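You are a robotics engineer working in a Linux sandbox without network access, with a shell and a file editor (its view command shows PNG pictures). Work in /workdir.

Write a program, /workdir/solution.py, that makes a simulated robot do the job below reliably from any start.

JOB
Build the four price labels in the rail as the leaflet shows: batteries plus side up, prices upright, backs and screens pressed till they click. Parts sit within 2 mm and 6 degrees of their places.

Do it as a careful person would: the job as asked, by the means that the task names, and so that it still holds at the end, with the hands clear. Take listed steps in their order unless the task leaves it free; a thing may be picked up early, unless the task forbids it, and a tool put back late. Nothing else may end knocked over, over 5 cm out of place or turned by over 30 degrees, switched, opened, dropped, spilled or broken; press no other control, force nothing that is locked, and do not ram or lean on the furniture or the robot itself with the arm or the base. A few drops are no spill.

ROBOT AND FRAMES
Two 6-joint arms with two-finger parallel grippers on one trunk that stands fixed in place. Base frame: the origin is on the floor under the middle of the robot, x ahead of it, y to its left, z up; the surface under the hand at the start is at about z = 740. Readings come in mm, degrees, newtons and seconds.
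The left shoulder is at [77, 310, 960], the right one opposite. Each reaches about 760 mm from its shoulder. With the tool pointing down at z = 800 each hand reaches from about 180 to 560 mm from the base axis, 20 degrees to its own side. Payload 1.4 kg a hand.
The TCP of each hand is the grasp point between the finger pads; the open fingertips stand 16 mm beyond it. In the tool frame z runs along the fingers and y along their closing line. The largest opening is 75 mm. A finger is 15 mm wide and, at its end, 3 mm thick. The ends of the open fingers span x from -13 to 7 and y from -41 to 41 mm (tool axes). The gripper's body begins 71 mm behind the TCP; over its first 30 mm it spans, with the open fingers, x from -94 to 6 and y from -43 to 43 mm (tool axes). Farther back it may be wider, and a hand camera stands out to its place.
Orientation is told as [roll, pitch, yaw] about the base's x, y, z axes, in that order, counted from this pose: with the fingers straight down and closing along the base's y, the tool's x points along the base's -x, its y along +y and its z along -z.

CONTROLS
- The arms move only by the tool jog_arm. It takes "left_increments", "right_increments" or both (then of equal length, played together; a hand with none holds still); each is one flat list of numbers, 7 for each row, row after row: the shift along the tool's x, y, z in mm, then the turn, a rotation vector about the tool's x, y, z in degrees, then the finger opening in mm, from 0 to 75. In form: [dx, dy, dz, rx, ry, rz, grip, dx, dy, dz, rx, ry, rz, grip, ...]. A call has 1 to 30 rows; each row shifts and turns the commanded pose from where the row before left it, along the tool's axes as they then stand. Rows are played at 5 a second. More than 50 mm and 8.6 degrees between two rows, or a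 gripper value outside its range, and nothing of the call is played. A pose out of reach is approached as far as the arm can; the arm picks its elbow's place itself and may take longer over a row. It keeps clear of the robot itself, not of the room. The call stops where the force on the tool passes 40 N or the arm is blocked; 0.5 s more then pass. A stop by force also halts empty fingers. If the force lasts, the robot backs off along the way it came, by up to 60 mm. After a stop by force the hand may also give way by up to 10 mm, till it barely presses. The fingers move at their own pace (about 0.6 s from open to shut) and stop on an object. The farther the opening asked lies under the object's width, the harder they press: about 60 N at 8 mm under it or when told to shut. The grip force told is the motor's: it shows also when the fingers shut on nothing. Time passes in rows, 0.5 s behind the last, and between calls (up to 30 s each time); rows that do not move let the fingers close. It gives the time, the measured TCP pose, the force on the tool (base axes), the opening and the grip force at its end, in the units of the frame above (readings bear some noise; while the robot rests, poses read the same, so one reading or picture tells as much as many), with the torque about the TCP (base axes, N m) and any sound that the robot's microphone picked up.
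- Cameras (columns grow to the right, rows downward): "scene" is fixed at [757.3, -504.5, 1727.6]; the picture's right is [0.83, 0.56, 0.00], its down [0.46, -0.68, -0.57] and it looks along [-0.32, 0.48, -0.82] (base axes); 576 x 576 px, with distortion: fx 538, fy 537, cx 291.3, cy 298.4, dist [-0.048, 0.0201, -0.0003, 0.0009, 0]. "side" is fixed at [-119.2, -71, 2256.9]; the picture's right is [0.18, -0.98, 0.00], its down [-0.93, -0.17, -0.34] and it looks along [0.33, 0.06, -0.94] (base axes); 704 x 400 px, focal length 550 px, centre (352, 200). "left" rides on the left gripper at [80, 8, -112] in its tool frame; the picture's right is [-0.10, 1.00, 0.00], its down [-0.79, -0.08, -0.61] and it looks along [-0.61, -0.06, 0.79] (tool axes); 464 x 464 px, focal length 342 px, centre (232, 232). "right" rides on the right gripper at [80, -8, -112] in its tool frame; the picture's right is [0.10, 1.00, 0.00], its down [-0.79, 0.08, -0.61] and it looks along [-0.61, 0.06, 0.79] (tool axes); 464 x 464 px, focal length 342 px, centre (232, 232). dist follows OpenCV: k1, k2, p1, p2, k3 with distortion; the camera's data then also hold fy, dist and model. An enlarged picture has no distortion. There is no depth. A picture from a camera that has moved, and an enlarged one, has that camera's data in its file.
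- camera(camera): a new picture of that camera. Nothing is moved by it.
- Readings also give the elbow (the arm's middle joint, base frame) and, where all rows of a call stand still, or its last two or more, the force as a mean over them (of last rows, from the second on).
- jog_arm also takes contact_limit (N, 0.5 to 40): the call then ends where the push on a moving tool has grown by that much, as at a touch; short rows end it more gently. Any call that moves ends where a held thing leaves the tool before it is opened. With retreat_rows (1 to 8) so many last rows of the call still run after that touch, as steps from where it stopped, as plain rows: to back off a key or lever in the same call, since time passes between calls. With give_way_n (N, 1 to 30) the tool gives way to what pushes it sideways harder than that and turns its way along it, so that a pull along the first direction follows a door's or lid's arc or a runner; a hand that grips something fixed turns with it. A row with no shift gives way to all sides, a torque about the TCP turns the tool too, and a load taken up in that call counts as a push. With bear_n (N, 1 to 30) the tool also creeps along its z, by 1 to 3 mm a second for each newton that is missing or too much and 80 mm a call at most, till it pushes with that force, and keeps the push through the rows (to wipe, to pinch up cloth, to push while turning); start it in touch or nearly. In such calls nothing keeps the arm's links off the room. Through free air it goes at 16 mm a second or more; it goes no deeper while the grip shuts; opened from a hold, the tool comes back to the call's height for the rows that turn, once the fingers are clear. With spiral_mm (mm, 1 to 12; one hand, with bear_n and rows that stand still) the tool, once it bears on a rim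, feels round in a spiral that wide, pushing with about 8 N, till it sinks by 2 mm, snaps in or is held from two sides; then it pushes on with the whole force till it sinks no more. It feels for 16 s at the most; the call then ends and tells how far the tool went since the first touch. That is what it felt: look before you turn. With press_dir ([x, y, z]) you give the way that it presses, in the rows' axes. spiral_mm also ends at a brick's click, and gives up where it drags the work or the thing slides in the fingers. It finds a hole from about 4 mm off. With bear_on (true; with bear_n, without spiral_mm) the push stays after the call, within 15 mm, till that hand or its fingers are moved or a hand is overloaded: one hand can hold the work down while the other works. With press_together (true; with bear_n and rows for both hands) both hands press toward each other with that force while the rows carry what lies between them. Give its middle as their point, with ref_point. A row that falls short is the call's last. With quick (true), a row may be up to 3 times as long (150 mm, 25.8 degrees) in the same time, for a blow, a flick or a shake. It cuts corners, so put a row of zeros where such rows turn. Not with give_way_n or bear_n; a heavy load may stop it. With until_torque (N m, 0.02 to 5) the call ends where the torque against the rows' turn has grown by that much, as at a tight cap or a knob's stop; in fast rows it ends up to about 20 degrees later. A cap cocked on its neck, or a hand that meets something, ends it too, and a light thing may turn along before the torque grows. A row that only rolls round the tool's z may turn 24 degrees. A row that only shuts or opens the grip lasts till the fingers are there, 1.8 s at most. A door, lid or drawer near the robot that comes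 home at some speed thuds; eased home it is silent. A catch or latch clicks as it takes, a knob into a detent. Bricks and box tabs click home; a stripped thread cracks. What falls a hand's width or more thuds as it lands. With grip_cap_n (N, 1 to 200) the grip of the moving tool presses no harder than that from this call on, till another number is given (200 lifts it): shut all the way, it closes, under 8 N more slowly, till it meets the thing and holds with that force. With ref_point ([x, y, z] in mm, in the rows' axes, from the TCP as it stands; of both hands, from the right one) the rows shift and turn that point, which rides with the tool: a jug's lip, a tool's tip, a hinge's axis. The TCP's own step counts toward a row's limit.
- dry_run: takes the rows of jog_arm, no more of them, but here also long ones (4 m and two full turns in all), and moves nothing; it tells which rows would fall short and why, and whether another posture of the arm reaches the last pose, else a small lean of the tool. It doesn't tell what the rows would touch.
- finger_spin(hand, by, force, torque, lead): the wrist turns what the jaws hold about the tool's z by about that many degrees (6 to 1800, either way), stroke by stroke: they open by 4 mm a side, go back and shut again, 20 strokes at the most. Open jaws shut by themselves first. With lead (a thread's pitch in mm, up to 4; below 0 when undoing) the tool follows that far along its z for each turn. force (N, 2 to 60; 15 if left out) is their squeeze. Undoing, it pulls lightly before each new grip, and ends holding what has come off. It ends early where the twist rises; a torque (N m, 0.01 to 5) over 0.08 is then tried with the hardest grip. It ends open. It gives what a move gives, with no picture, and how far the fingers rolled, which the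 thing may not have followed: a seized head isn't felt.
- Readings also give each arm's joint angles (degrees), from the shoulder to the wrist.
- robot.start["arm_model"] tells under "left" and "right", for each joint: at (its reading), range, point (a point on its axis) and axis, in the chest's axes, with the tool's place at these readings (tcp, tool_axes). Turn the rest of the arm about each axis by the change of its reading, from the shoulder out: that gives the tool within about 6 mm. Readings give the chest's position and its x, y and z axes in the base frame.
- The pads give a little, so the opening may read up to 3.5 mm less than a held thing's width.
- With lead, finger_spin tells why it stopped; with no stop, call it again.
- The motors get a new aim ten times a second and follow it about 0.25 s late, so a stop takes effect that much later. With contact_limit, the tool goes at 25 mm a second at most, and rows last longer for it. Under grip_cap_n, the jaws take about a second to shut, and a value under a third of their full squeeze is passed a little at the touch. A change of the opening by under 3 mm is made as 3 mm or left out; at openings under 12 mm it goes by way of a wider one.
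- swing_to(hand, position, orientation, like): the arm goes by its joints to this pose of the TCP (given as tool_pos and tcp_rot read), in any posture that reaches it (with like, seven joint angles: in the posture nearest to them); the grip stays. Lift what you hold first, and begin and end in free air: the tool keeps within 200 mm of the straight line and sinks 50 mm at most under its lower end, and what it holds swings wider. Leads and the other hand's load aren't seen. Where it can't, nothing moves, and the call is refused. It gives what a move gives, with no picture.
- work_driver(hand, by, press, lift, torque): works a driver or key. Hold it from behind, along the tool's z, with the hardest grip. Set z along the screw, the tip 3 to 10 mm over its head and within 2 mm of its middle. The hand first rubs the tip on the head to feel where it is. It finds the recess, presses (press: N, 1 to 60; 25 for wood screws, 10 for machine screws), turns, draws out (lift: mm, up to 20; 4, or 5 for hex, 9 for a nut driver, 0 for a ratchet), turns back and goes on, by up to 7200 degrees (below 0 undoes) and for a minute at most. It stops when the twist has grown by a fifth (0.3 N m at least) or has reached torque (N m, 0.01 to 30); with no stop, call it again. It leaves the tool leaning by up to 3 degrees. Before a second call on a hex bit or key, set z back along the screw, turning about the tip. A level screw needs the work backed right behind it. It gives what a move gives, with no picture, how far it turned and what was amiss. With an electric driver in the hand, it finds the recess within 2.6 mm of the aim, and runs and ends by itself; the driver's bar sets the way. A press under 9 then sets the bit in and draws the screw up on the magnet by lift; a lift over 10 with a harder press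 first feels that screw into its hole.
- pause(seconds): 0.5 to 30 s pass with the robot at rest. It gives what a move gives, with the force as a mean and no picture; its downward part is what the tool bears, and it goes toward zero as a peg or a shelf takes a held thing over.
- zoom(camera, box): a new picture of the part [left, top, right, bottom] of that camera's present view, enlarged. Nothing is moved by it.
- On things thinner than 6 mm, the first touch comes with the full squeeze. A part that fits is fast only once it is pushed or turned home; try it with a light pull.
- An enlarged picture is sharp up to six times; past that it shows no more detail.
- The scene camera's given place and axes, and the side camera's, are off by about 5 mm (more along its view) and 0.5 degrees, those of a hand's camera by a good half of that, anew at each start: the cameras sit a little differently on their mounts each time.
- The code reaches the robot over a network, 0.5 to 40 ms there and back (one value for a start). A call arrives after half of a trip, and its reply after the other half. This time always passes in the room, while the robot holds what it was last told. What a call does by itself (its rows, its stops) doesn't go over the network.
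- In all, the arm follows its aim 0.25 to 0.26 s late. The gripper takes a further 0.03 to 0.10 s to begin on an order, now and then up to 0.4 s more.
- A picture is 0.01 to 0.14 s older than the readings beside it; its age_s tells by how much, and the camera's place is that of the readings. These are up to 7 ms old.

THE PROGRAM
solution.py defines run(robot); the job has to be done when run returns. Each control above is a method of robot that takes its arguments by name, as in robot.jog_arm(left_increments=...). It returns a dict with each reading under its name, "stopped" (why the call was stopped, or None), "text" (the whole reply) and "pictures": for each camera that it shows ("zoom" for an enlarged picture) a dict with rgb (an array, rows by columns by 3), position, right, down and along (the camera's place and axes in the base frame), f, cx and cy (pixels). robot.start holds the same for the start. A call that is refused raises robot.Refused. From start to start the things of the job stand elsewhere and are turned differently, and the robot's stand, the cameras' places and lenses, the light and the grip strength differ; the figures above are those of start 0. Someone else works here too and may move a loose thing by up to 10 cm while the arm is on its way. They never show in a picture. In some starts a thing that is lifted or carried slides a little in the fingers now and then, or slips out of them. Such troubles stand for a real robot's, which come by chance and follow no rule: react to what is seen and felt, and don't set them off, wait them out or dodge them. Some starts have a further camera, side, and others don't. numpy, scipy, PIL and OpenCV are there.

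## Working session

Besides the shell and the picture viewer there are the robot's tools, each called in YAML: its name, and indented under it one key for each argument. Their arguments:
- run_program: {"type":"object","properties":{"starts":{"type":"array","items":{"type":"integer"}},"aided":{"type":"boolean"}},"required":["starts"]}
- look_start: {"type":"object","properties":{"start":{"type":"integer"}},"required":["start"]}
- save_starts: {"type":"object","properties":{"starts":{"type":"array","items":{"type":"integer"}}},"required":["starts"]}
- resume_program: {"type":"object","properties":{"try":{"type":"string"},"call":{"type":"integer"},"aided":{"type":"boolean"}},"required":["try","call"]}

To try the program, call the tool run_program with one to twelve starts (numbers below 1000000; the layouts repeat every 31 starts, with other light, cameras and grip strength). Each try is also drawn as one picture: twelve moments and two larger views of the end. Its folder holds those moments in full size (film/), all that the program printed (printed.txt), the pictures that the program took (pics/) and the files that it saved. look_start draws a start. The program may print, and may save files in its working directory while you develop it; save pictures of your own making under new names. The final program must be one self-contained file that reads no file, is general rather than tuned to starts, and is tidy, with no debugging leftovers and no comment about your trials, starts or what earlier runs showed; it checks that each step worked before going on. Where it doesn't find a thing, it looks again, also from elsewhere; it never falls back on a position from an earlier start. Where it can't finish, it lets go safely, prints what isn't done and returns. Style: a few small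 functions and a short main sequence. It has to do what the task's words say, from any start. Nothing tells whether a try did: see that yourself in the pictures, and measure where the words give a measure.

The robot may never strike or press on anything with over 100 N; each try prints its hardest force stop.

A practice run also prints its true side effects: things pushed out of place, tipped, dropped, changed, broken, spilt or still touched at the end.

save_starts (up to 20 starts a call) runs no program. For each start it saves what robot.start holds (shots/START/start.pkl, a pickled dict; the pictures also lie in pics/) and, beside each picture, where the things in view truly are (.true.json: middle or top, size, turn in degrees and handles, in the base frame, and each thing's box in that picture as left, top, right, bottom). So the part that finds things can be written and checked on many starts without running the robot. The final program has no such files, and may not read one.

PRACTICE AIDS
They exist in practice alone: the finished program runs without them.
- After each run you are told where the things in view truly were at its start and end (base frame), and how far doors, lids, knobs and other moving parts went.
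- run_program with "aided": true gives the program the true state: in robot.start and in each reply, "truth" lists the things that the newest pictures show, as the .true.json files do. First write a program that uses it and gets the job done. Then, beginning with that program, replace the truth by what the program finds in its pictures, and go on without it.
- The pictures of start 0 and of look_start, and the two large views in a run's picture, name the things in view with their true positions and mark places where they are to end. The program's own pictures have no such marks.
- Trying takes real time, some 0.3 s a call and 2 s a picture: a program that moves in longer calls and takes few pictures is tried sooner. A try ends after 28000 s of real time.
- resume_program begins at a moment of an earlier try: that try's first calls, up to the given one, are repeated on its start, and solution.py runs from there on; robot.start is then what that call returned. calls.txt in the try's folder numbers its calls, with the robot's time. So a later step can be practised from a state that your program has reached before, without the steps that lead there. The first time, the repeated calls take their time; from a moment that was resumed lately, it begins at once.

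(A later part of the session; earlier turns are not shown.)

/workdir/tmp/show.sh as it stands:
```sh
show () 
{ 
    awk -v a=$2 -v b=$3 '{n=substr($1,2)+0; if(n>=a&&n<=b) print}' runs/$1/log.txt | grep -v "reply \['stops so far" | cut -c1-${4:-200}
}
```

```bash
cd /workdir; cat src/cc_spot.py src/d_arm.py
```

```text
# ---------------------------------------------------------------- recognising things

PAINTS = {"green": (-0.65, 0.8), "red": (1, 0.17), "yellow": (0.19, 1.2), "wood": (0.16, 0.26)}  # log of r/g and g/b
CELL = 3
FIELD = np.dstack(np.meshgrid(range(150, 850, CELL), range(-640, 660, CELL), [TABLE + 10])).astype(float)


def patches(view):
    """The patches of each paint on the table, as (paint, pose, length, width)."""
    shown = view.shows(FIELD)
    if not shown.any():
        return []
    logs = np.log(view.colours(FIELD) + 6)
    logs = (logs - np.median(logs[shown], 0)) * shown[..., None]
    tint, light = -np.diff(logs), np.clip(128 + 60 * logs.mean(2), 0, 255).astype(np.uint8)
    strength, found = np.linalg.norm(tint, axis=2), []
    masks = {name: (tint @ unit(np.array(paint)) > 0.975 * strength) & (strength > (0.18 if name == "wood" else 0.25))
             for name, paint in PAINTS.items()}
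    masks["white"] = (light > cv2.medianBlur(light, 51) + 15.0) & (strength < 0.12)
    for name, mask in masks.items():
        mask = cv2.morphologyEx(mask.astype(np.uint8), cv2.MORPH_CLOSE, np.ones((3, 3)))
        for contour in cv2.findContours(mask, cv2.RETR_EXTERNAL, cv2.CHAIN_APPROX_SIMPLE)[0]:
            middle, (a, b), angle = cv2.minAreaRect(FIELD[contour[:, 0, 1], contour[:, 0, 0], :2].astype(np.float32))
            found.append((name, shift(*middle, TABLE) @ turn("z", angle + 90 * (a < b)), max(a, b), min(a, b)))
    return found


def sweep(view, shape, x, headings):
    """The best fit of a large thing anywhere in front of the robot."""
    return best(fit(view, shape, shift(x, 0, TABLE) @ turn("z", a), 190, yaws(15, 3), FLAT, 5) for a in headings)


def rim_paint(view, part, place):
    """The colour of a back's or screen's upper face along its long sides."""
    points = grid(np.linspace(-0.3, 0.3, 15) * LABELS[part.colour][0], span(38.5), [TOP[part.kind]])
    tint = -np.diff(np.log(np.median(view.colours(apply(place, points)), 0) + 6))
    return min(LABELS, key=lambda name: np.linalg.norm(tint - np.array(PAINTS.get(name, (0, 0))) / 2))


def lettering(view, place):
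    """How dark a screen's price is on its paper, and how much more the print looks upright than upside down."""
    rows = np.arange(-16, 16.1, 0.5)
    grey = view.colours(apply(place, grid(range(-11, 12), rows, [TOP["screen"]]))).mean(1).reshape(-1, len(rows))
    ink = 1 - grey.mean(0) / np.percentile(grey, 90)
    lines = sum(1.0 * (low <= rows) * (rows <= high) for low, high in ((-14.5, -10.5), (-7.5, 5.5), (7.5, 15)))
    return ink[np.abs(rows) < 5].mean(), ink @ (lines - lines[::-1]) / np.abs(lines - lines[::-1]).sum()


def face(view, part, place):
    """The fine pattern on a part's upper face, as a unit vector."""
    x, y = (np.arange(-half, half, 0.4) for half in 0.7 * part.shape.corners.max(0)[:2])
    grey = view.colours(apply(place, grid(x, y, [TOP[part.kind]]))).sum(1).reshape(len(x), -1)
    return unit((cv2.GaussianBlur(grey, (0, 0), 1) - cv2.GaussianBlur(grey, (0, 0), 4)).ravel())


def recognise(view, thing, guess, doubt):
    """The pose of a thing near a guess, face up and the right way round; None if it is not there."""
    if thing.kind == "rail":
        fits = [fit(view, thing.shape, guess @ turn("z", a), 15, yaws(2.5), doubt, 2) for a in (0, 180)]
        (_, other), (place, match) = sorted(fits, key=lambda result: result[1])
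        return place if match > max(0.42, other + 0.05) else None
    if thing.kind == "board":
        place, match = fit(view, thing.shape, guess, 30, yaws(5), doubt, 2)
        return place if match > 0.5 else None
    place, match = fit(view, thing.shape, guess, 16, yaws(90, 5), doubt, 2)
    dark, upright = lettering(view, place)
    face_up = dark > 0.28 and abs(upright) > 0.06 if thing.kind == "screen" else dark < 0.28
    if match > 0.55 and face_up and rim_paint(view, thing, place) == thing.colour:
        return place @ turn("z", 180 * (thing.kind == "screen" and upright < 0))
    return None


class Camera:
    """A camera that stands apart from the hands."""
    doubt = FLAT

    def __init__(self, robot, name):
        self.robot, self.name = robot, name

    def look(self, things=(), window=None):
        """A view through the camera, or through a window of its picture."""
        reply = self.robot.zoom(camera=self.name, box=window) if window else self.robot.camera(camera=self.name)
        picture, = reply["pictures"].values()
        blockers = [(thing.shape, thing.pose, 0.5) for thing in things if thing.pose is not None]
        return View(picture, camera_pose(picture), blockers)


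# ---------------------------------------------------------------- the arms

DOWN = turn("y", 180)  # the tool pointing down
SHOULDERS = {"left": (60, 300, 960), "right": (60, -300, 960)}
# The joints: base, shoulder, elbow, wrist pitch, wrist roll and spin, each with its place and axis.
LINKS = [((0, 0, 0), "z"), ((20, 0, 0), "y"), ((0, 0, 264), "y"), ((-60, 0, 245), "y"), ((0, 0, 74), "x"), ((0, 0, 0), "z")]
FLANGE = shift(44, 0, 166.3)
LIMITS = np.array([(-120, -80, 40, -82, -82, -110), (120, 110, 165, 82, 82, 110)])
WRIST = grid((-105, -35, 33), (-32, 32), (-32, 32, 70))[[0, 1, 3, 4, *range(6, 18)]]  # in the frame of the roll joint
# What an arm has to keep clear of: the robot's deck, both shoulders and the other hand at its home.
ROBOT = {hand: Shape([(grid((-200, 163), (-430, 430), (TABLE, 875)), 0),
                      *((grid((0, 125), (y - 40, y + 40), (TABLE, 1070)), 0) for y in (300, -300)),
                      (grid((110, 365), (-side * 245, -side * 420), (945, 1300)), 0)], 500)
         for hand, side in (("left", 1), ("right", -1))}
STIFFNESS = np.array([24.4, 24.4, 24.4, 3.05, 3.05, 3.05])  # N mm of work for each degree, per degree of lead
FRICTION = np.array([0.3, 1.3, 0.7, 0.9, 0.65, 0.8])  # degrees by which a turning joint trails its aim
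RISE = 20  # how far over a pose an approach to it begins
SIDESTEP = np.array([0.6, 0, 0.7, -0.7, 1.3, -1.3])  # keeps every joint turning during an approach


def frames(hand, joints):
    chain = [shift(*SHOULDERS[hand])]
    for (place, axis), angle in zip(LINKS, joints):
        chain.append(chain[-1] @ shift(*place) @ turn(axis, angle))
    return chain[1:] + [chain[-1] @ FLANGE]


def forward(hand, joints):
    return frames(hand, joints)[-1]


def inverse(hand, tool):
    wrist = (tool @ inv(FLANGE))[:3, 3] - SHOULDERS[hand]
    base = heading(wrist)
    pitch, roll, spin = Rotation.from_matrix((turn("z", -base) @ tool)[:3, :3]).as_euler("YXZ", degrees=True)
    out, up = np.hypot(*wrist[:2]) - 20 - 74 * np.sin(np.radians(pitch)), wrist[2] - 74 * np.cos(np.radians(pitch))
    upper, fore = 264, np.hypot(60, 245)
    bend = np.arccos(np.clip((out ** 2 + up ** 2 - upper ** 2 - fore ** 2) / (2 * upper * fore), -1, 1))
    shoulder = heading((up, out)) - heading((upper + fore * np.cos(bend), fore * np.sin(bend)))
    elbow = np.degrees(bend) + heading((245, 60))
    return np.array([base, shoulder, elbow, pitch % 360 - shoulder - elbow, roll, spin])


def jacobian(hand, joints, point):
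    """The motion of a point on the tool (mm and degrees) for a degree of each joint."""
    axes = [(T[:3, "xyz".index(axis)], T[:3, 3]) for T, (_, axis) in zip(frames(hand, joints), LINKS)]
    return np.array([np.r_[np.radians(np.cross(axis, point - origin)), axis] for axis, origin in axes]).T


def hull(hand, tool, gap):
    """Points all over the hand and the wrist."""
    return np.r_[apply(tool, hand_shape(round(gap)).points), apply(frames(hand, inverse(hand, tool))[4], WRIST)]


def error_spread(hand):
    """The covariance of an arm's errors: the joints' offsets, and a shift that undoes them straight ahead of it."""
    ahead = shift(400, SHOULDERS[hand][1], 800) @ DOWN
    causes = np.diag([0.7, 0.7, 0.7, 4, 2, 4, 6, 6, 4])
    causes[6:, :6] = -jacobian(hand, inverse(hand, ahead), ahead[:3, 3])[:3] @ causes[:6, :6]
    return causes @ causes.T


class Arm(Camera):
    """One arm with its camera, driven in joint angles so that the joints' friction and give can be made up for."""
    doubt = (10, 10, 20, 4, 4, 4)

    def __init__(self, robot, hand):
        super().__init__(robot, hand)
        self.hand, self.gap, self.clicks = hand, 75, 0
        self.held, self.face = None, None  # the pose of the part in the fingers, and how it looked there
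        self.error, self.sightings = np.zeros(9), []  # what the joints' and the tool's readings lack, and the evidence
        self.trail = np.zeros(6)  # how far the aim leads the joints
        self.sag = np.zeros(6)  # the part of that lead which is not friction
        self.note(robot.start)
        self.aim, self.goal, self.adrift, self.fault = self.read, self.joints, True, None
        self.mount = inv(self.read) @ camera_pose(robot.start["pictures"][hand])

    def note(self, reply):
        self.reply, self.opening = reply, reply[self.hand + "_finger_gap"]
        axes = Rotation.from_euler("xyz", reply[self.hand + "_tcp_rot"], degrees=True).as_matrix()
        self.read = pose(axes, reply[self.hand + "_tool_pos"]) @ DOWN
        self.joints = inverse(self.hand, self.read)
        sounds = reply.get("text", "").partition("heard:")[2]
        self.clicks += sounds.count("snap") - sounds.count("pop")

    def tool_at(self, joints):
        return shift(*self.error[6:]) @ forward(self.hand, joints + self.error[:6])

    def joints_for(self, tool):
        return inverse(self.hand, shift(*-self.error[6:]) @ tool) - self.error[:6]

    @property
    def pose(self):
        return self.tool_at(self.joints)

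    def leeway(self, tool):
        """By how many degrees the joints stay within their limits, or by how many mm the hand stays off the robot."""
        joints = self.joints_for(tool)
        spare = min((joints - LIMITS[0]).min(), (LIMITS[1] - joints).min())
        if spare < -10:
            return spare
        return min(spare, ROBOT[self.hand].distance(hull(self.hand, forward(self.hand, joints), 60)).min())

    def swing(self, tool):
        """Let the robot find its own way to a pose, after which the aim is known."""
        joints = self.joints_for(tool)
        aim, sign = forward(self.hand, joints), np.sign(SHOULDERS[self.hand][1])
        like = [-sign * joints[0], joints[1], 0, joints[2], joints[3], 90 - sign * joints[4], -sign * joints[5]]
        angles = Rotation.from_matrix((aim @ DOWN)[:3, :3]).as_euler("xyz", degrees=True)
        try:
            self.note(self.robot.swing_to(hand=self.hand, position=aim[:3, 3].tolist(), orientation=angles.tolist(),
                                          like=[float(a) for a in like]))
        except self.robot.Refused:
            return self.move(tool)
        self.adrift = bool(self.reply["stopped"])
        self.aim, self.goal = (self.read, self.joints) if self.adrift else (aim, joints)

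    def jog(self, rows, **options):
        self.note(self.robot.jog_arm(**{self.hand + "_increments": rows}, **options))
        self.fault = self.reply["stopped"] or "out of reach" in self.reply["text"] and "fell short"
        if self.fault or options:
            self.aim, self.goal, self.adrift = self.read, self.joints, True

    def play(self, aims):
        """Send the joints' aims as rows."""
        rows = []
        for joints in aims:
            target = forward(self.hand, joints)
            way = untwist(inv(self.aim) @ target)
            count = int(max(np.linalg.norm(way[:3]) / 48, np.linalg.norm(way[3:]) / 8.3)) + 1
            for left in range(count, 0, -1):
                step = untwist(inv(self.aim) @ target) / left
                self.aim = self.aim @ twist(step)
                rows += [*step.tolist(), float(self.gap)]
        for first in range(0, len(rows), 210):
            self.jog(rows[first:first + 210])
            if self.fault:
                raise Mishap(f"the {self.hand} arm {self.fault}")

    def lead(self, path):
        """The aims that make the joints follow a path against their friction."""
        aims = []
        for joints in path:
            way, self.goal = joints - self.goal, joints
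            friction = FRICTION + [0, (joints[1] - 42) / 45, 0, 0, 0, 0]  # the shoulder's grows with its load
            self.trail = np.where(np.abs(way) > 0.05, np.sign(way) * friction + self.sag, self.trail)
            aims.append(joints + self.trail)
        return aims

    def line(self, start, end, step):
        """Joint angles along the TCP's straight way between two poses, eased in and out."""
        first, last = self.joints_for(start), self.joints_for(end)
        way = (end - start)[:3, 3]
        count = int(max(np.linalg.norm(way) / step, np.abs(last - first).max() / 7)) + 2
        shares = np.cumsum([1] + [2] * (count - 2) + [1]) / (2 * count - 2)
        return [self.joints_for(pose(self.tool_at(first + share * (last - first))[:3, :3], start[:3, 3] + share * way))
                for share in shares]

    def move(self, tool, step=20, force=0):
        """Go straight to a pose, bearing down with so many newtons on the way."""
        self.play([aim + self.give(force) for aim in self.lead(self.line(self.tool_at(self.goal), tool, step))])

    def approach(self, tool):
        """Come down onto a pose, always the same way, so that what is missed once is made up for next time."""
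        start, end = self.joints_for(shift(z=RISE) @ tool), self.joints_for(tool)
        start += SIDESTEP * (-1 if start[2] < end[2] else 1) ** np.array([0, 0, 1, 1, 0, 0])
        self.goal = self.joints
        self.play(self.lead(self.line(self.pose, self.tool_at(start), 20) + list(np.linspace(start, end, 6))))
        miss = 0.7 * (end - self.joints).clip(-1.5, 1.5)
        self.sag, self.trail = (self.sag + miss).clip(-1.5, 1.5), self.trail + miss

    def give(self, force):
        """By how much the joints' aim has to lead them for a downward push of so many newtons."""
        return -force * jacobian(self.hand, self.joints, self.read[:3, 3])[2] / STIFFNESS

    def push(self, stages):
        """Go on through stages of (pose, downward force in N)."""
        self.play([self.joints_for(tool) + self.trail + self.give(force) for tool, force in stages])
        self.goal = self.joints_for(stages[-1][0])

    def press(self, tool, most, clicks):
        """Press ever harder at this pose until so many clicks are heard, then ease off."""
        clicks += self.clicks
        for force in range(16, most + 1, 6):
            if self.clicks < clicks:
                self.push([(tool, force - 3), (tool, force), (tool, force)])
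        self.push([(tool, 8), (tool, 0)])

    def feel(self, force):
        """Press straight down, feeling round in a spiral for as long as the held part stands on a rim."""
        self.jog([0, 0, 0, 0, 0, 0, self.gap], bear_n=force, spiral_mm=4, press_dir=(-self.pose[2, :3]).tolist())
        if not self.fault:
            self.aim = forward(self.hand, self.joints + self.give(10))

    def grip(self, gap):
        self.gap = gap
        self.jog([0, 0, 0, 0, 0, 0, float(gap)] * 3)

    def level(self, seen, expected, doubt):
        """Estimate the arm's errors anew, now that a thing has been seen at one pose and expected at another."""
        before = self.pose
        slopes = np.c_[jacobian(self.hand, self.joints + self.error[:6], seen[:3, 3] - self.error[6:]), np.eye(6, 3)]
        miss = np.r_[(expected - seen)[:3, 3], untwist(expected @ inv(seen))[3:]]
        self.sightings.append(np.c_[slopes, miss + slopes @ self.error] / np.array(doubt)[:, None])
        rows, misses = np.hsplit(np.vstack(self.sightings), [9])
        weight = fresh = np.repeat(0.1 + 0.7 ** np.arange(len(self.sightings))[::-1], 6)[:, None]
        for _ in range(8):
            error = np.linalg.solve(rows.T @ (weight * rows) + np.linalg.inv(error_spread(self.hand)),
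                                    rows.T @ (weight * misses))
            weight = fresh / (1 + ((misses - rows @ error) / 2) ** 2)
        self.error = error[:, 0]
        return self.pose @ inv(before)

    def look(self, things=(), window=None):
        view = super().look(things, window)
        view.camera = self.pose @ self.mount
        view.blockers.append((Shape(hand_shape(round(self.opening)).solids[:5], 500), self.pose, 1.5))
        return view

    def calibrate(self):
        """Find where the camera truly sits from the fingertips in its pictures, at three openings."""
        shots, ray = [], np.array([0, 0, 10]) - self.mount[:3, 3]
        for gap in (20, 42, 62):
            self.grip(gap)
            view = self.look(window=[100, 80, 364, 344])
            view.camera = self.mount
            view.blockers = [(Shape(fingers(self.opening, [(-1.5, -20, 6), (-3, -20, 6)]), 50), np.eye(4), 1)]
            shots.append((view, Shape(fingers(self.opening, FINGER[:2]), 0.5)))
        places = [fit(*shot, shift(*depth * ray), 10, doubt=(8, 8, 8, 0.4, 0.2, 0.4), step=0.8)[0]
                  for shot in shots for depth in (-0.06, -0.03, 0, 0.03, 0.06)]
        place, match = best((place, np.mean([refine(*shot, place, [0.01] * 6, [0.5])[1] for shot in shots]))
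                            for place in places)
        if match > 0.3:
            self.mount = inv(place) @ self.mount
        return match
```

```bash
cd /workdir; cat src/f_job.py
```

```text
# ---------------------------------------------------------------- the job

TIPS = {"back": 9.5, "battery": 0, "screen": 5.5}  # height of the fingertips over a part's underside in a grasp
ALIKE = {"back": (0, 180), "battery": range(0, 360, 15), "screen": (0,)}  # turns that leave a part the same
TILTS = (0, 10, 20, 30, 40, -10, -20)
WINDOW = [82, 20, 382, 320]  # the part of a hand's picture round the fingertips
HOVER = 30
OUTLOOKS = [(255, 320, 15, 10), (330, 320, 15, 20), (270, 110, -20, 0), (330, 110, -20, 20)]  # x, y, yaw, tilt


def grasp(kind, side, tilt):
    """The tool's pose in the frame of a part that it holds across its width."""
    tool = turn("z", side) @ turn("y", -tilt) @ DOWN @ shift(-2, 0, -12)
    return shift(z=TIPS[kind] - apply(tool, grid((-5, 7), [0], [16]))[:, 2].min()) @ tool


def flat(place):
    return shift(*place[:2, 3], TABLE) @ turn("z", heading(place[:2, 0]))


def outlook(arm, x, y, yaw, tilt):
    """A pose high over the arm's own side of the table; the first of the outlooks is its home."""
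    side = np.sign(SHOULDERS[arm.hand][1])
    return shift(x, side * y, TABLE + 230) @ turn("z", side * yaw) @ turn("y", -tilt) @ DOWN


def home(arm):
    return outlook(arm, *OUTLOOKS[0])


class Bench:
    """The table with all that is known to be on it, and the steps of the work."""

    def __init__(self, robot):
        self.arms = [Arm(robot, hand) for hand in SHOULDERS]
        self.cameras = [Camera(robot, name) for name in ("scene", "side") if name in robot.start["pictures"]]
        self.rail, self.board = Thing("rail", rail_shape()), Thing("board", board_shape(), "wood")
        self.leaflet = Thing("leaflet", leaflet_shape())
        self.parts = ([Thing("back", back_shape(length), colour) for colour, (length, _) in LABELS.items()]
                      + [Thing("battery", battery_shape(), colour) for colour in LABELS]
                      + [Thing("screen", screen_shape(length), colour) for colour, (length, _) in LABELS.items()])
        self.things = [self.rail, self.board, self.leaflet] + self.parts  # all but the parts that are built in
        self.tried = []  # the grasps chosen so far; one that had to be repeated gives way to others
        self.clicks = 0  # how many the parts taken up so far have to give

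    @property
    def due(self):
        """How many clicks have yet to be heard."""
        return max(0, self.clicks - sum(arm.clicks for arm in self.arms))

    def seat(self, part):
        return self.rail.pose @ shift(LABELS[part.colour][1], 0, SEAT[part.kind])

    def accept(self, part):
        """From now on the part counts as a piece of the rail."""
        self.rail.shape = self.rail.shape.joined(part.shape, inv(self.rail.pose) @ self.seat(part))
        self.things.remove(part)

    def room(self, points, but=None):
        """How far these points stay from the things on the table."""
        return np.min([np.full(len(points), 500)] + [thing.shape.distance(apply(inv(thing.pose), points))
                      for thing in self.things if thing.pose is not None and thing is not but], 0)

    # ---- moving about

    def travel(self, arm, goal, part=None):
        """Take the hand to a pose over the top of things, with the other arm out of its way."""
        for other in self.arms:
            if other is not arm:
                self.park(other)
        self.route(arm, goal, part)

    def park(self, arm):
        if np.linalg.norm((arm.pose - home(arm))[:3, 3]) > 30:
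            self.route(arm, home(arm))

    def route(self, arm, goal, part=None):
        def swept(tool):
            load = apply(tool @ arm.held, part.shape.corners) if part else np.empty((0, 3))
            return np.r_[hull(arm.hand, tool, arm.opening), load]

        here = arm.tool_at(arm.goal)
        start, end = (shift(z=max(0, TABLE + 58 - swept(T)[:, 2].min())) @ T for T in (here, goal))
        least = min(15, *(self.room(swept(T), part).min() - 3 for T in (start, end)))
        middle = shift(330, (start[1, 3] + end[1, 3]) / 2, TABLE + 130) @ DOWN
        for stops in ([start, end], [start, middle, end]):
            across = [joints for a, b in zip(stops, stops[1:]) for joints in arm.line(a, b, 35)]
            poses = [arm.tool_at(joints) for joints in across]
            if all(arm.leeway(T) > -4 and self.room(swept(T), part).min() > least for T in poses):
                break
        up = arm.line(here, start, 20) if start[2, 3] > here[2, 3] + 2 else []
        down = arm.line(end, goal, 20) if end[2, 3] > goal[2, 3] + 2 else []
        arm.play(arm.lead(up + across + down + [arm.joints_for(goal)] * 2))

    def hover(self, arm, tool, part=None):
        self.travel(arm, shift(z=RISE) @ tool, part)
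        self.settle(arm, tool, 3.5)

    def settle(self, arm, tool, within):
        if arm.leeway(tool) < -8:
            raise Mishap(f"the {arm.hand} arm can't reach so far")
        for _ in range(3):
            arm.approach(tool)
            if np.linalg.norm((arm.pose - tool)[:3, 3]) < within:
                return

    # ---- finding things

    def scan(self, camera):
        """Look for the things whose place is not known, first in the whole picture and then closely."""
        wide = camera.look([self.leaflet])
        if self.leaflet.pose is None:
            place, match = sweep(wide, self.leaflet.shape, 700, (-120, -90, -60))
            self.leaflet.put(place if match > 0.5 else None)
        hints = [(paint, place, length, width) for paint, place, length, width in patches(wide)
                 if (150 < length < 300 and 20 < width < 80 if paint == "wood" else 40 < length < 130 and 30 < width < 100)]
        if self.rail.pose is None:
            hints.insert(0, (None, sweep(wide, self.rail.shape, 390, (-120, -90, -60, 60, 90, 120))[0], 380, 60))
        for paint, guess, length, width in sorted(hints, key=lambda hint: hint[0] == "white"):
            wanted = [thing for thing in self.things
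                      if thing.colour == paint and thing.pose is None and thing.kind not in ("leaflet", "battery")]
            if wanted and self.room(guess[None, :3, 3] + (0, 0, 5))[0] > 0:
                close = camera.look(self.things, wide.window(apply(guess, box(length + 50, width + 50, 0, 22))))
                for thing in wanted:
                    place = recognise(close, thing, guess, camera.doubt)
                    if place is not None:
                        thing.put(flat(place))
                        break

    def find(self, wanted, outlooks=OUTLOOKS):
        """Look until these things are found: from the fixed cameras, then with a hand here and there."""
        for spot, arm in [(None, None)] + list(product(outlooks, self.arms)):
            if all(thing.pose is not None for thing in wanted):
                return
            if arm:
                self.travel(arm, outlook(arm, *spot))
            for camera in self.cameras + [arm] * bool(arm):
                if any(thing.pose is None for thing in wanted):
                    self.scan(camera)

    def prepare(self):
        """Measure the hands' cameras, find everything and give each label the battery that lies nearest to it."""
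        for arm in self.arms:
            arm.swing(home(arm))
            arm.calibrate()
        self.find([thing for thing in self.things if thing.kind != "battery"])
        if self.rail.pose is None or self.board.pose is None:
            raise Mishap("the rail or the battery board is not found")
        posts = sorted((self.board.pose @ shift(x, 0, POST_TOP) for x in POSTS), key=lambda T: (inv(self.rail.pose) @ T)[0, 3])
        for battery, post in zip([part for part in self.parts if part.kind == "battery"], posts):
            battery.put(post, self.board)

    # ---- looking closely

    def sight(self, arm, view, thing, reach):
        """Measure a thing on the table near its known place, and level the arm's readings by it."""
        doubt, tilt = (LOOSE, 0.7) if thing in self.parts else (LEVEL, 20)
        place, match = fit(view, thing.shape, thing.pose, reach, yaws(10 * (reach > 20)), doubt)
        if match < 0.62 or not arm.sightings:
            place, match = best([(place, match), refit(view, thing.shape, place, doubt)])
        if match < (0.5 if thing in self.parts else 0.4):
            raise Mishap(f"the {thing} is not where it was expected", thing)
        correction = arm.level(place, flat(thing.pose), (4, 4, 1.5, tilt, tilt, 1))
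        view.camera = correction @ view.camera
        thing.put(correction @ place)

    def take_bearings(self, arm):
        """Level an arm's readings for the first time, from well above the part that is handiest to it."""
        ways = [(cost, part, part.pose @ turn("z", turned) @ grasp(part.kind, side, tilt))
                for part in self.parts if part.pose is not None and part.base is None
                for (_, side, tilt), (cost, turned) in self.grasps(part, part.pose, among=product([arm], (0, 180), TILTS)).items()]
        if ways:
            _, part, tool = min(ways, key=lambda way: way[0])
            self.hover(arm, shift(z=45) @ tool)
            self.sight(arm, arm.look(self.things, WINDOW), part, 35)

    def sight_on_base(self, arm, view, part, reach):
        self.sight(arm, view, part.base, reach)
        doubt = (4, 4, 0.3, 0.1, 0.1, 0.01) if part.kind == "battery" else (4, 4, 2, 4, 4, 4)
        place, match = fit(view, part.shape, part.pose, 6, doubt=doubt)
        if match < 0.4:
            raise Mishap(f"the {part} is not where it was expected", part)
        part.put(place, part.base)

    def sight_held(self, arm, view, part):
        """Measure how the part sits in the fingers, unless it looks just as it did before."""
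        guess, eye = arm.pose @ arm.held, view.camera[:3, 3]
        if arm.face is not None and arm.face @ face(view, part, guess) > 0.9:
            return
        if part.kind == "battery":  # too small to show its distance
            place, match = fit(view, part.shape, guess, 4, doubt=(4, 1, 0.01, 0.01, 0.01, 0.01), step=0.8)
            place[:3, 3] = eye + unit(place[:3, 3] - eye) * np.linalg.norm(guess[:3, 3] - eye)
        else:
            doubt, pitches = (4, 1, 3, 0.6, 4, 0.6), [turn("y", a) for a in range(-12, 13, 4)]
            place, match = refine(view, part.shape, guess, doubt, (1.4, 1, 0.7, 0.5, 0.5))
            if match < 0.75:
                others = [fit(view, part.shape, guess @ shift(z=z), 10, pitches, doubt, 0.8) for z in (-3, 0, 3)]
                place, match = best([(place, match + 0.1)] + others)
        if match < 0.4:
            raise Mishap(f"the {part} is not seen in the fingers")
        arm.held, arm.face = inv(arm.pose) @ place, face(view, part, place)

    def inspect(self, arm, part, least):
        """Tell if the part is seen in its seat; otherwise note where it lies, if it lies near."""
        part.put(self.seat(part), self.rail)
        view = arm.look(self.things, WINDOW)
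        self.sight(arm, view, self.rail, 14)
        place, match = refine(view, part.shape, part.pose, (1, 1, 0.5, 0.3, 0.3, 0.5))
        if match > least and np.abs(untwist(inv(part.pose) @ place)[:2]).max() < 2:
            return True
        place, match = fit(view, part.shape, part.pose @ shift(z=3), 20, yaws(15, 5), (4, 4, 2, 6, 6, 4))
        part.put(*((place, self.rail) if match > 0.5 else (None,)))
        return False

    # ---- planning

    def grasps(self, part, place, turns=(0,), among=None):
        """The grasps that work on a part at this pose, as {(arm, side, tilt): (cost, turn of the part)}."""
        found = {}
        for key, turned in product(among or product(self.arms, (0, 180), TILTS), turns):
            arm, side, tilt = key
            tool = place @ turn("z", turned) @ grasp(part.kind, side, tilt)
            spare = min(arm.leeway(tool), arm.leeway(shift(z=HOVER + RISE) @ tool))
            if spare > 0:
                hand = hull(arm.hand, tool, WIDTH[part.kind] + 18)
                room = (self.room(hand, part) + np.clip(place[2, 3] + 16 - hand[:, 2], 0, 8)).min()
                cost = (tilt / 15) ** 2 + max(0, 3 - spare / 5) + max(0, 8 - room) / 2 + 2 * self.tried.count((part, key))
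                if room > 2 and cost < found.get(key, (np.inf,))[0]:
                    found[key] = cost, turned
        return found

    def free_spots(self, part):
        """Poses on the table with room all round for the part, those in easy reach first."""
        places = grid(range(250, 500, 20), range(-360, 361, 20), [TABLE + 3])
        spare = self.room(places, part) - np.abs(part.shape.corners[:, 0]).max() - 22
        cost = np.hypot(places[:, 0] - 330, 0.7 * places[:, 1]) - 3 * spare.clip(0, 20)
        chosen = []
        for k in np.argsort(cost):
            if spare[k] > 0 and all(np.linalg.norm(places[k] - other) > 45 for other in chosen):
                chosen.append(places[k])
        return [shift(x, y, TABLE) @ turn("z", yaw) for x, y, _ in chosen[:14] for yaw in range(0, 360, 30)]

    def plan(self, part):
        """How to take the part next: (arm, the tool's pose in the part's frame, where to put it down or None)."""
        alike = ALIKE[part.kind]
        picks, puts = self.grasps(part, part.pose, alike), self.grasps(part, self.seat(part))
        ways = [(picks[key][0] + 2 * puts[key][0], key, None) for key in picks if key in puts]
        if picks and min((way[0] for way in ways), default=np.inf) > 12:
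            firsts, seconds = (sorted(keys, key=keys.get)[:5] for keys in (picks, puts))
            for spot in self.free_spots(part):
                downs = self.grasps(part, spot, among=firsts)
                ups = downs and self.grasps(part, spot, alike[::3] if len(alike) > 2 else alike, seconds)
                rest = min((ups[key][0] + 2 * puts[key][0] for key in ups), default=50)
                ways += [(12 + picks[key][0] + downs[key][0] + rest, key, spot) for key in downs]
        if not ways:
            return None, None, None
        cost, (arm, side, tilt), spot = min(ways, key=lambda way: way[0])
        part.put(part.pose @ turn("z", picks[arm, side, tilt][1]), part.base)
        self.tried.append((part, (arm, side, tilt)))
        return arm, grasp(part.kind, side, tilt), spot

    def touches(self, arm, part):
        """The tool's poses with the shut fingertips on top of a part, the handiest first."""
        outward, found = heading(part.pose[:3, 3] - SHOULDERS[arm.hand]), []
        half = part.shape.corners.max(0)[:2] - 11
        for (x, y), tilt, swung, spin in product(grid((-half[0], 0, half[0]), (-half[1], 0, half[1])),
                                                 range(-30, 61, 10), (0, -20, 20), (0, -45, 45, -90, 90)):
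            tool = turn("z", outward + swung) @ turn("y", -tilt) @ DOWN @ turn("z", spin)
            tool = shift(*apply(part.pose, np.array([x, y, TOP[part.kind] + 2]))) @ tool @ shift(-1, 0, -15)
            spare = min(arm.leeway(tool), arm.leeway(shift(z=HOVER + RISE) @ tool))
            if spare > 0:
                hand = hull(arm.hand, tool, 0)
                room = min(self.room(hand, part).min(), hand[:, 2].min() - TABLE)
                found.append(((tilt / 15) ** 2 + abs(spin) / 45 + np.hypot(x, y) / 8 + max(0, 5 - spare / 4)
                              + 2 * max(0, 9 - room), tool))
        return [tool for _, tool in sorted(found, key=lambda item: item[0])]

    def plan_drag(self, part):
        """How to slide a part to where it is easier to take: (arm, the tool's pose in its frame, the shift)."""
        arm = min(self.arms, key=lambda arm: np.linalg.norm(part.pose[:3, 3] - SHOULDERS[arm.hand]))
        way = np.array([350, np.clip(part.pose[1, 3], -300, 300), TABLE]) - part.pose[:3, 3]
        pulls = [turn("z", a)[:3, 0] * length for length in (140, 100, 70, 40) for a in range(0, 360, 10)]
        outline = apply(part.pose, part.shape.points[::5])
        least = min(15, self.room(outline, part).min() - 1)
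        pulls = [pull for pull in sorted(pulls, key=lambda pull: np.linalg.norm(way - pull))[:70]
                 if all(self.room(outline + share * pull, part).min() > least for share in np.linspace(0.1, 1.2, 8))]
        for pull, tool in product(pulls, self.touches(arm, part)[:3]):
            if all(arm.leeway(T) > 0 and self.room(hull(arm.hand, T, 0), part).min() > 4
                   for T in (shift(*share * pull) @ tool for share in (0.25, 0.5, 0.75, 1))):
                return arm, inv(part.pose) @ tool, shift(*pull)
        raise Mishap(f"the {part} is out of reach")

    # ---- handling

    def drag(self, part):
        arm, touch, pull = self.plan_drag(part)
        arm.gap = 60
        self.hover(arm, shift(z=HOVER) @ part.pose @ touch)
        self.sight(arm, arm.look(self.things, WINDOW), part, 30)
        tool, arm.gap = part.pose @ touch, 0
        self.settle(arm, shift(z=8) @ tool, 3)
        arm.push([(shift(z=4) @ tool, 0), (tool, 0), (tool, 2), (tool, 4)])
        arm.move(pull @ tool, 8, force=4)
        arm.move(shift(z=40) @ pull @ tool)
        part.put(None)

    def pick(self, arm, part, grip):
        arm.gap = WIDTH[part.kind] + 18
        self.hover(arm, shift(z=HOVER) @ part.pose @ grip)
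        view = arm.look(self.things, WINDOW)
        if part.base:
            self.sight_on_base(arm, view, part, 30)
        else:
            self.sight(arm, view, part, 30)
        if part.kind == "screen" and lettering(view, part.pose)[1] < -0.03:
            part.put(part.pose @ turn("z", 180), part.base)
            raise Mishap(f"the {part} lies the other way round")
        self.settle(arm, part.pose @ grip, 1.3 if part.kind == "battery" else 2.5)
        arm.grip(0)
        if abs(arm.opening - WIDTH[part.kind] + 1) > 3.5:
            raise Mishap(f"the fingers missed the {part}", part)
        held = inv(arm.pose) @ part.pose
        arm.held, arm.face = shift(y=-held[1, 3]) @ pose(inv(grip)[:3, :3], held[:3, 3]), None
        part.put(None)
        self.sight_held(arm, arm.look(self.things, WINDOW), part)

    def align(self, arm, part):
        """Hold the part just over its seat, going by sight."""
        self.hover(arm, shift(z=RIM[part.kind] + 15) @ self.seat(part) @ inv(arm.held), part)
        for attempt in range(5):
            view = arm.look(self.things, WINDOW)
            self.sight_held(arm, view, part)
            view.blockers.append((part.shape, arm.pose @ arm.held, 1))
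            self.sight(arm, view, self.rail, 4 if attempt else 30)
            goal = self.seat(part) @ shift(z=RIM[part.kind] + 4)
            miss = untwist(inv(goal) @ arm.pose @ arm.held)
            if (np.abs(miss) < (1.2, 1.2, 2.5, 1.5, 1.5, 1)).all():
                return
            self.settle(arm, goal @ inv(arm.held), 1.5)
        raise Mishap(f"the {part} can't be lined up with its seat")

    def lower(self, arm, place, height):
        """Lower the held part from this height until it bears lightly on what is under it."""
        tool = place @ inv(arm.held)
        arm.push([(shift(z=z) @ tool, 0) for z in np.arange(height, -1, -2)] + [(tool, 2), (tool, 3)])
        return tool

    def let_go(self, arm, part):
        for _ in range(3):
            arm.grip(WIDTH[part.kind] + 18)
            if arm.opening > WIDTH[part.kind] + 8:
                break
        arm.held = None
        arm.move(shift(z=30) @ arm.pose)
        if arm.adrift:
            arm.swing(shift(z=10) @ arm.pose)

    def put_down(self, arm, part, spot):
        self.travel(arm, shift(z=14) @ spot @ inv(arm.held), part)
        self.lower(arm, spot @ shift(z=-2), 12)
        part.put(spot)
        self.let_go(arm, part)

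    def insert(self, arm, part):
        tool = self.lower(arm, self.seat(part), RIM[part.kind] + 2)
        if part.kind != "battery":
            arm.push([(tool, 7), (tool, 10), (tool, 10)])
            if self.due and arm.pose[2, 3] - tool[2, 3] > 2.5:
                arm.feel(20)
            else:
                arm.press(tool, 22, self.due)
        self.let_go(arm, part)

    def press_home(self, arm, part, grip):
        """Press on the middle of a part that lies in its seat with the shut fingers."""
        tool = self.seat(part) @ shift(z=TOP[part.kind] - TIPS[part.kind]) @ grip
        arm.gap = 0
        self.settle(arm, shift(z=10) @ tool, 4)
        arm.push([(shift(z=z) @ tool, 0) for z in range(8, -1, -2)] + [(tool, 5), (tool, 10)])
        arm.press(tool, 34, self.due)
        arm.move(shift(z=25) @ tool)
        arm.grip(WIDTH[part.kind] + 18)

    def review(self, part):
        """Look at a part's seat from above and press the part if it lies there loosely; tell if it is home."""
        puts = self.grasps(part, self.seat(part))
        if not puts:
            raise Mishap(f"the seat of the {part} is out of reach")
        arm, side, tilt = min(puts, key=lambda key: puts[key][0] + key[2] / 10)
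        grip, arm.gap = grasp(part.kind, side, tilt), WIDTH[part.kind] + 18
        self.hover(arm, shift(z=HOVER + 10) @ self.seat(part) @ grip)
        if not self.inspect(arm, part, 0.45):
            return False
        if self.due:
            self.press_home(arm, part, grip)
        return not self.due

    def advance(self, part):
        """Take the part one move nearer to its seat, or into it; tell if it is home."""
        self.find([part.base or part], [])
        self.find([self.rail])
        if self.rail.pose is None:
            raise Mishap("the rail is not found")
        for arm in self.arms:
            if not arm.sightings:
                self.take_bearings(arm)
        if (part.pose is None or part.base is self.rail) and self.review(part):
            return True
        self.find([part.base or part])
        if part.pose is None:
            raise Mishap(f"the {part} is not found")
        arm, grip, spot = self.plan(part)
        if arm is None:
            return self.drag(part)
        self.pick(arm, part, grip)
        if spot is not None:
            return self.put_down(arm, part, spot)
        self.align(arm, part)
        self.insert(arm, part)
        return (self.inspect(arm, part, 0.62) or part.kind != "battery") and not self.due

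    def recover(self, part, lost):
        """After a mishap get the hands empty and up in the clear, and forget the places of what was lost."""
        for _, arm in product(range(3), self.arms):
            try:
                if arm.held is not None and abs(arm.opening - WIDTH[part.kind] + 1) < 3.5:
                    if arm.adrift:
                        arm.swing(shift(z=20) @ arm.pose)
                    self.put_down(arm, part, max(self.free_spots(part), key=lambda spot: arm.leeway(spot @ inv(arm.held))))
                elif arm.adrift or arm.gap == 0:
                    self.let_go(arm, part)
            except Mishap as mishap:
                print(f"While recovering: {mishap}.")
        for thing in lost:
            thing.put(None)

    def install(self, part):
        """Build the part in; tell if that has worked."""
        self.clicks = max(self.clicks, sum(arm.clicks for arm in self.arms)) + (part.kind != "battery")
        mishaps = []
        for _ in range(12):
            try:
                if self.advance(part):
                    self.accept(part)
                    return True
            except Mishap as mishap:
                print(f"Mishap: {mishap}.")
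                self.recover(part, mishap.lost)
                mishaps.append(str(mishap))
                if mishaps.count(str(mishap)) > (1 if "not found" in str(mishap) else 4):
                    break
        return False


def run(robot):
    bench = Bench(robot)
    try:
        bench.prepare()
        all(bench.install(part) for part in bench.parts)
    except Mishap as mishap:
        print(f"Stopping: {mishap}.")
    left = [str(part) for part in bench.parts if part in bench.things]
    if left:
        print("Not built in:", ", ".join(left))
    for arm in bench.arms:
        bench.park(arm)
```

```bash
cd /workdir; source tmp/show.sh; ls runs | tail -12; show 031_start118 100 175 220
```

```text
030_start0
030_start24
030_start5
030_start8
031_start107
031_start110
031_start111
031_start118
031_start120
031_start122
031_start96
031_start99
[102 202] sight rail 0.60>0.62 [-0.4 -0.5 3.1 -0. -0. -0.2] err [-0. 0. -0. 0.1 -0.6 -2.1 -3.6 0.4 0.5]
[102 202] inspect True due 0 0.72 [-0.6 -0. 1.1 -0.1 -0.4 -0.1] true [0. 0. 0. 0. 0.]
[102 202] PLAN red label's back [289.1 443.2 740. 63.1] true [([296.0, 444.0, 751.0], 63.0, 0)] ('left', 'tilt 0', array([330., 40., 740., 0.]))
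[104 215] am [-4. -1.8 -1.7 0.1 -0.3 -0.4]
[105 218] am [-0.5 -0.4 -1.8 0.2 -0.2 -0.2]
[106 218] sight red label's back 0.83 [ 4.6 -1.8 1.2 0.3 -0.6 0.2] err [ 0.3 -0.3 -0. 0.6 -0.3 -1.8 -3.5 -1.9 -1.9]
[107 220] am [-0.7 1. 0.2 -0. -0.1 -0.1]
[108 222] grip 42.9
[109 222] held 0.81 [ 3.5 0. 24.9 0.1 0.4 -0.1] over seat [-505.9 -176.6 -16.2 0.9 -0.2 153.3] true [-504. -175. -16. 153. 0.]
[111 229] push 3 off [ 1.4 0.3 -2.9 -0.1 -0.1 0.8] F [1.2, -0.3, 9.4]
[113 232] PLAN red label's back [330. 40. 740. 180.] true [([335.0, 44.0, 751.0], -1.0, 0)] ('right', 'tilt 0', None)
[116 242] am [ 1.4 -0.2 0. 0.1 0.1 -0.2]
[117 242] sight red label's back 0.79 [-7.1 -8.3 0.3 -0.7 -0.5 -0.6] err [ 0.6 -0.1 0.2 2.1 1.2 2.8 8.6 -2.3 -1.1]
[118 244] am [ 0.6 -1.2 1. 0.4 0.1 -0.2]
[119 246] grip 42.9
[120 246] held 0.8 [ 0.6 -0.1 22.6 0.2 -0.1 -179.9] over seat [-103.4 -132.6 -17.4 -0.8 0.1 -90.1] true [-103. -136. -16. 89. 0.]
[122 253] am [-0.6 0.9 0.7 0. -0.3 0.3]
[123 253] held 0.78 [ 0.4 -0. 22.9 0.5 -0.2 -180. ] over seat [-0.8 -1.1 20. -0. 0.5 -0.2] true [ 0. -6. 23. 179. 0.]
[123 253] sight rail 0.68 [-1.4 4.1 -3.5 -0. 0. 1.1] err [ 0.6 -0.2 0.1 2.2 1.1 3.3 6.9 -3.3 -1.5]
[124 256] am [-1.4 -0.1 0.1 -0.1 -0.1 -0.3]
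[125 256] held same [ 0.4 -0. 22.9 0.5 -0.2 -180. ] over seat [-1.5 0.1 9.9 -0.1 0.1 0.3] true [ -2. 0. 9. -180. 1.]
[125 256] sight rail 0.68 [-0.1 0.2 0. -0. 0. 0.1] err [ 0.6 -0.2 0. 2.2 1.1 3.2 6.5 -2.9 -1.4]
[126 259] am [-0.1 -0. 0.2 -0.1 -0.1 0.2]
[127 259] held same [ 0.4 -0. 22.9 0.5 -0.2 -180. ] over seat [-0.1 -0. 9.8 -0.1 0.1 -0.2] true [ -1. 0. 9. -180. 1.]
[127 259] sight rail 0.68 [ 0.3 -0. 0.1 -0. 0. -0.1] err [ 0.5 -0.1 0. 2.2 1. 3.1 6.3 -2.6 -1.1]
[128 261] reply ['heard: snap']
[128 261] push 3 off [-0.2 0.3 -0.2 -0.2 -0.5 0.3] F [1.4, 0.0, 5.3]
[129 262] push 10 off [-0.5 0.8 1.4 -0.3 -0.6 0.4] F [0.1, 2.3, 12.6]
[130 263] push 0 off [ 0.2 0. -0.6 -0. -0.4 0.3] F [-2.6, -2.3, 3.4]
[133 265] sight rail 0.55>0.64 [ 0.3 -0.6 2.9 -0. 0. 0. ] err [ 0.4 -0. 0.1 2.1 0.9 3. 6.4 -2.3 -1. ]
[133 265] inspect True due 0 0.75 [ 0.2 0.1 0.4 -0.1 0.2 -0.3] true [ 0. 0. 0. -180. 0.]
[133 265] PLAN yellow label's back [721.9 360.6 740. 118.3] true [([724.0, 360.0, 751.0], 118.0, 0)] None
[133 265] drag left [ 4.7 19.6 28.5] [ 9.4 68.6 59.5 11.6 3.2 -84.8] [-137.9 -24.3 0. ]
[136 282] am [ 0.4 5.4 3.7 -0.8 0.1 0.2]
[137 285] am [ 1.2 3.8 0.7 -0.6 0. -0.1]
[138 287] am [ 1.2 -3.1 -1.1 0.4 0.3 0.1]
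[139 287] sight yellow label's back 0.77 [ 1.7 2.4 -0.7 -0.4 -0.2 -0.6] err [ 0.1 -0.3 -0. 0.6 -0.4 -2.1 -2.4 -0.8 -1.9]
[140 290] am [-1. 3. 1.9 -0.4 0. -0.1]
[141 293] am [-1.8 -3.5 -1. 0.4 -0.3 0.2]
[142 296] am [-0.6 -0.2 -0.8 0.2 0. -0.3]
[143 297] push 4 off [-0.7 0.5 -1.1 0.2 -0.1 0.3] F [-4.6, 0.2, 8.0]
[145 303] scan scene ["yellow label's back", "green label's screen"]
[147 303] found green label's screen 0.86 [ 587.3 -396.5 738.1 109.3] true [([585.0, -402.0, 746.0], 109.0, 0)]
[148 303] scan side ["yellow label's back"]
[150 303] review yellow label's back
[153 315] am [ 0.3 -1.6 -1.5 0.2 -0.1 -0.1]
[154 315] sight rail 0.61>0.61 [-0. -1.3 -3.5 -0. 0. -0.1] err [ 0.3 -0. 0. 1.9 0.5 2.9 6.2 -3.3 -0.3]
[154 315] inspect False due 1 0.30 [ 2. -0.5 0.2 -0. -0. 0. ] true [-492. 186. -16. -153. 90.]
[154 315] scan scene ["yellow label's back"]
[155 315] scan side ["yellow label's back"]
[159 326] scan scene ["yellow label's back"]
[161 326] scan side ["yellow label's back"]
[163 326] scan left ["yellow label's back"]
[165 328] scan scene ["yellow label's back"]
[167 328] scan side ["yellow label's back"]
[169 328] scan right ["yellow label's back"]
[171 331] scan scene ["yellow label's back"]
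[173 331] scan side ["yellow label's back"]
[175 331] scan left ["yellow label's back"]
```

```bash
cd /workdir; grep -n "reply" runs/031_start111/log.txt runs/031_start120/log.txt | grep -v "heard" | cut -c1-260 | head -30
```

```text
runs/031_start111/log.txt:202:[225 448] reply stopped in row 1 (right hand): the force on the tool passed its limit at 40 N (the readings are from after the stop); the commande []
runs/031_start111/log.txt:281:[314 628] reply stopped in row 1 (right hand): the force on the tool passed its limit at 40 N (the readings are from after the stop); the commande []
runs/031_start120/log.txt:116:[127 242] reply stopped in row 1 (right hand): the force on the tool passed its limit at 40 N (the readings are from after the stop); the commande []
```

```bash
cd /workdir; source tmp/show.sh; show 031_start111 212 235 200; echo; show 031_start111 303 322 200; echo; show 031_start120 118 140 200; ls runs/031_start118 runs/031_start118/film; cat runs/031_start118/calls.txt | sed -n 140,148p | cut -c1-300
```

```text
[212 422] held same [ 1.8 0.1 14.2 -0. 0. 180. ] over seat [-0.1 -0.7 9.1 -0.1 -0.1 0. ] true [ 0. -0.5 10. -30. 1. ]
[212 422] sight rail 0.72 [-0.1 -0.2 -0.2 -0. 0. 0. ] err [-0.2 0. 0.1 0.2 -2.2 1.4 2.9 -9.5 -0.2]
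[213 424] push 3 off [-0.2 0.1 -3.1 0.1 -0.2 0.4] F [-1.1, 0.9, 6.9]
[216 427] sight rail 0.68 [-0.5 -0.6 1.3 -0. -0. 0.2] err [-0.1 0. 0.1 0.1 -2.1 1.5 2.9 -9.4 -0.1]
[216 427] inspect True due 0 0.79 [-0.1 0.3 0. 0. 0. -0. ] true [ 0. 0.5 0. -29. 0. ]
[216 427] PLAN green label's screen [ 554.1 -407.9 740. -140.5] true [([556.0, -404.0, 746.0], -141.0, 0)] ('right', 'tilt 10', array([ 330., 0., 740., -120.]))
[218 435] am [ 0.9 0.8 0.8 -0. 0. 0. ]
[219 435] sight green label's screen 0.93 [-3. 2. -2.3 0.1 -0.4 -0.5] err [-0.3 -0.2 0. 0.5 -2.1 1.2 2. -7.7 -1.5]
[220 438] am [ 0. -0. 0.2 -0.1 -0. -0. ]
[221 439] grip 43.2
[222 439] held 0.93 [ 4. -0. 21.3 15.8 0.1 179.2] over seat [518.2 86.7 -33.4 -0. -0.2 -50.3] true [517.5 87.4 -31. -50. 0. ]
[224 448] push 3 off [-2.5 1.2 -4.9 0.1 -0.1 0.3] F [0.9, 1.3, 10.6]
[225 448] reply stopped in row 1 (right hand): the force on the tool passed its limit at 40 N (the readings are from after the stop); the commande []
[227 450] PLAN green label's screen [ 330. 0. 740. -120.] true [([332.0, 4.0, 746.0], -120.0, 0)] ('left', 'tilt 0', None)
[230 462] am [ 1.9 -0.7 -0.1 -0.1 0.6 0.2]
[231 462] sight green label's screen 0.88 [ 0.7 1.6 1.7 0.8 -0.5 -0.6] err [-0. 0.1 0. 0.5 -0.2 -2.9 2.9 1.9 -1. ]
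[232 465] am [ 0.5 -0.7 1.3 0.1 0.2 0.1]
[233 467] grip 43.2
[234 467] held 0.91 [ 1.3 -0. 20.1 0.1 -0.4 -0.2] over seat [ 113.6 -145.3 -30.6 0.2 -0.8 -29.8] true [ 112.5 -143.7 -31. -30. 0. ]

[304 606] found yellow label's screen 0.94 [ 592.8 -351. 741.7 36.5] true [([595.0, -347.0, 746.0], 36.0, 0)]
[304 606] PLAN yellow label's screen [ 592.8 -351. 740. 36.5] true [([595.0, -347.0, 746.0], 36.0, 0)] ('right', 'tilt 20', array([330., 60., 740., -30.]))
[306 613] am [1.9 0.3 0.3 0.2 0.2 0. ]
[307 613] sight yellow label's screen 0.97 [ 1.5 -1. -1.6 -0.1 0.2 -0.3] err [-0.4 -0.1 0.1 0.2 -2. 1.1 0.3 -7.1 -0.6]
[308 616] am [-1. -0.9 -1.8 0. -0.1 -0.1]
[309 617] grip 42.8
[310 617] held 0.94 [ 6.8 0. 24.2 -0.1 20.2 -0. ] over seat [167.1 126.1 -35.3 0.2 -0. 127.1] true [166.8 126.4 -31. 127. 0. ]
[313 627] push 3 off [ 1. 4.1 -6.1 -0.5 -0.1 0.3] F [-1.0, -2.5, 8.6]
[314 628] reply stopped in row 1 (right hand): the force on the tool passed its limit at 40 N (the readings are from after the stop); the commande []
[316 630] PLAN yellow label's screen [330. 60. 740. -30.] true [([333.0, 65.0, 746.0], -30.0, 0)] ('right', 'tilt 0', None)
[319 640] am [-1.5 -2.5 -2.4 0.3 0.2 -0.1]
[320 642] am [-0.9 -1.7 -0.8 0.1 -0.2 -0. ]
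[321 642] sight yellow label's screen 0.98 [-0.3 3.9 4.3 0.4 0.5 -0.3] err [-0.2 -0.1 0.1 0.3 -2. 1.2 1. -8.8 -1.2]
[322 645] am [ 0.5 -0.7 0.3 -0.3 -0.1 0.1]

[118 228] grip 22.6
[119 228] held 0.67 [ 2.8 -0.2 15.3 0. 0. 0. ] over seat [ 46.2 -149. -12.8 -0.9 -0.6 -22.7] true [ 44. -148. -14. 157. 1.]
[121 233] am [ 1.1 -0. -0.3 -0.1 0.1 0. ]
[122 233] held 0.65 [ 2.8 -0.1 15.3 0. -0. 0. ] over seat [-1.2 0.3 20.3 0.1 0.1 -0. ] true [ -2. 1. 22. -180. 1.]
[122 233] sight rail 0.69 [ 1.2 -0.8 -2.9 -0. -0. 0. ] err [ 0.3 0.2 -0.1 -1. -0.9 4.5 -11.3 0. 2.6]
[123 237] am [ 0.9 0.9 -1. 0.1 -0.2 -0.3]
[124 239] am [-1.1 0.7 0.7 0.1 -0. 0.1]
[125 239] held same [ 2.8 -0.1 15.3 0. -0. 0. ] over seat [ 1.1 0.7 8.3 -0.1 -0. -0.1] true [ 1. 1. 7. -180. 0.]
[125 239] sight rail 0.68 [ 0.7 0.1 0.2 -0. -0. 0.2] err [ 0.2 0.2 -0.1 -1.1 -1. 4.5 -11.3 -0.8 2.2]
[126 241] push 3 off [-1.5 0.6 -7.2 0.2 -0.4 0.4] F [-1.2, -0.1, 12.6]
[127 242] reply stopped in row 1 (right hand): the force on the tool passed its limit at 40 N (the readings are from after the stop); the commande []
[130 244] sight rail 0.65 [-1.2 0.8 1.4 -0. 0. 0. ] err [ 0.2 0.1 -0.2 -1. -0.9 4.4 -11.5 -0.2 1.1]
[130 244] inspect True due 0 0.75 [-0.1 0.5 0. -0. -0. 0. ] true [ 0. 0. 0. 177. 0.]
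[130 244] PLAN white label's battery [450.2 -28.8 757.1 127.4] true [([505.0, 74.0, 759.0], -113.0, 0), ([482.0, 19.0, 759.0], -113.0, 0), ([459.0, -37.0, 759.0], -113.0, 0), ([288.0, -136.0, 774.0], 
[132 251] am [ 1.5 0.3 2.7 -0.1 0.1 0.1]
[133 251] sight board 0.75 [-0.3 -1. 0. 0. -0. 0.1] err [ 0.2 0.1 -0.2 -1.1 -0.9 4.4 -11.7 -0.9 0.8]
[133 251] on base white label's battery 0.58 [-0.8 0.7 -0. 0. -0. 0. ]
[134 254] am [-0.9 0.6 0.5 -0.3 -0.1 -0.1]
[135 255] grip 22.6
[136 255] held 0.66 [ 2.2 -0. 14.7 -0. -0. 0. ] over seat [ -4.3 -172.4 -12.3 -0.9 0.2 36.8] true [-104. 0. 0. 177. 0.]
[138 261] am [ 0.4 -0.1 -1. 0.4 0. -0.1]
[139 261] held 0.59 [ 1.8 0.5 14.4 -0. 0. 0. ] over seat [ 0.2 0.6 21.3 -0.4 0. 0.1] true [ -1. 0. 21. 121. 0.]
[139 261] sight rail 0.67 [ 0.7 0.3 -1.3 -0. -0. -0.1] err [ 0.2 0.1 -0.2 -1.1 -0.9 4.3 -11.4 -1. 1.1]
[140 264] am [-0. 0.5 -0.6 0. 0. -0.1]
runs/031_start118:
calls.txt
film
film.png
fits.pkl
log.txt
pics
printed.txt
solution.py
state_102.pkl
state_113.pkl
state_133.pkl
state_145.pkl
state_211.pkl
state_34.pkl
state_42.pkl
state_64.pkl
state_74.pkl

runs/031_start118/film:
00_0s.png
01_29s.png
02_75s.png
03_107s.png
04_152s.png
05_193s.png
06_290s.png
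07_328s.png
08_347s.png
09_371s.png
10_400s.png
11_416s.png
140 290.1 s jog_arm
141 292.9 s jog_arm
142 295.6 s jog_arm
143 296.9 s jog_arm
144 301.3 s jog_arm
145 302.6 s jog_arm
146 302.6 s camera
147 302.8 s zoom
148 303.2 s zoom
```

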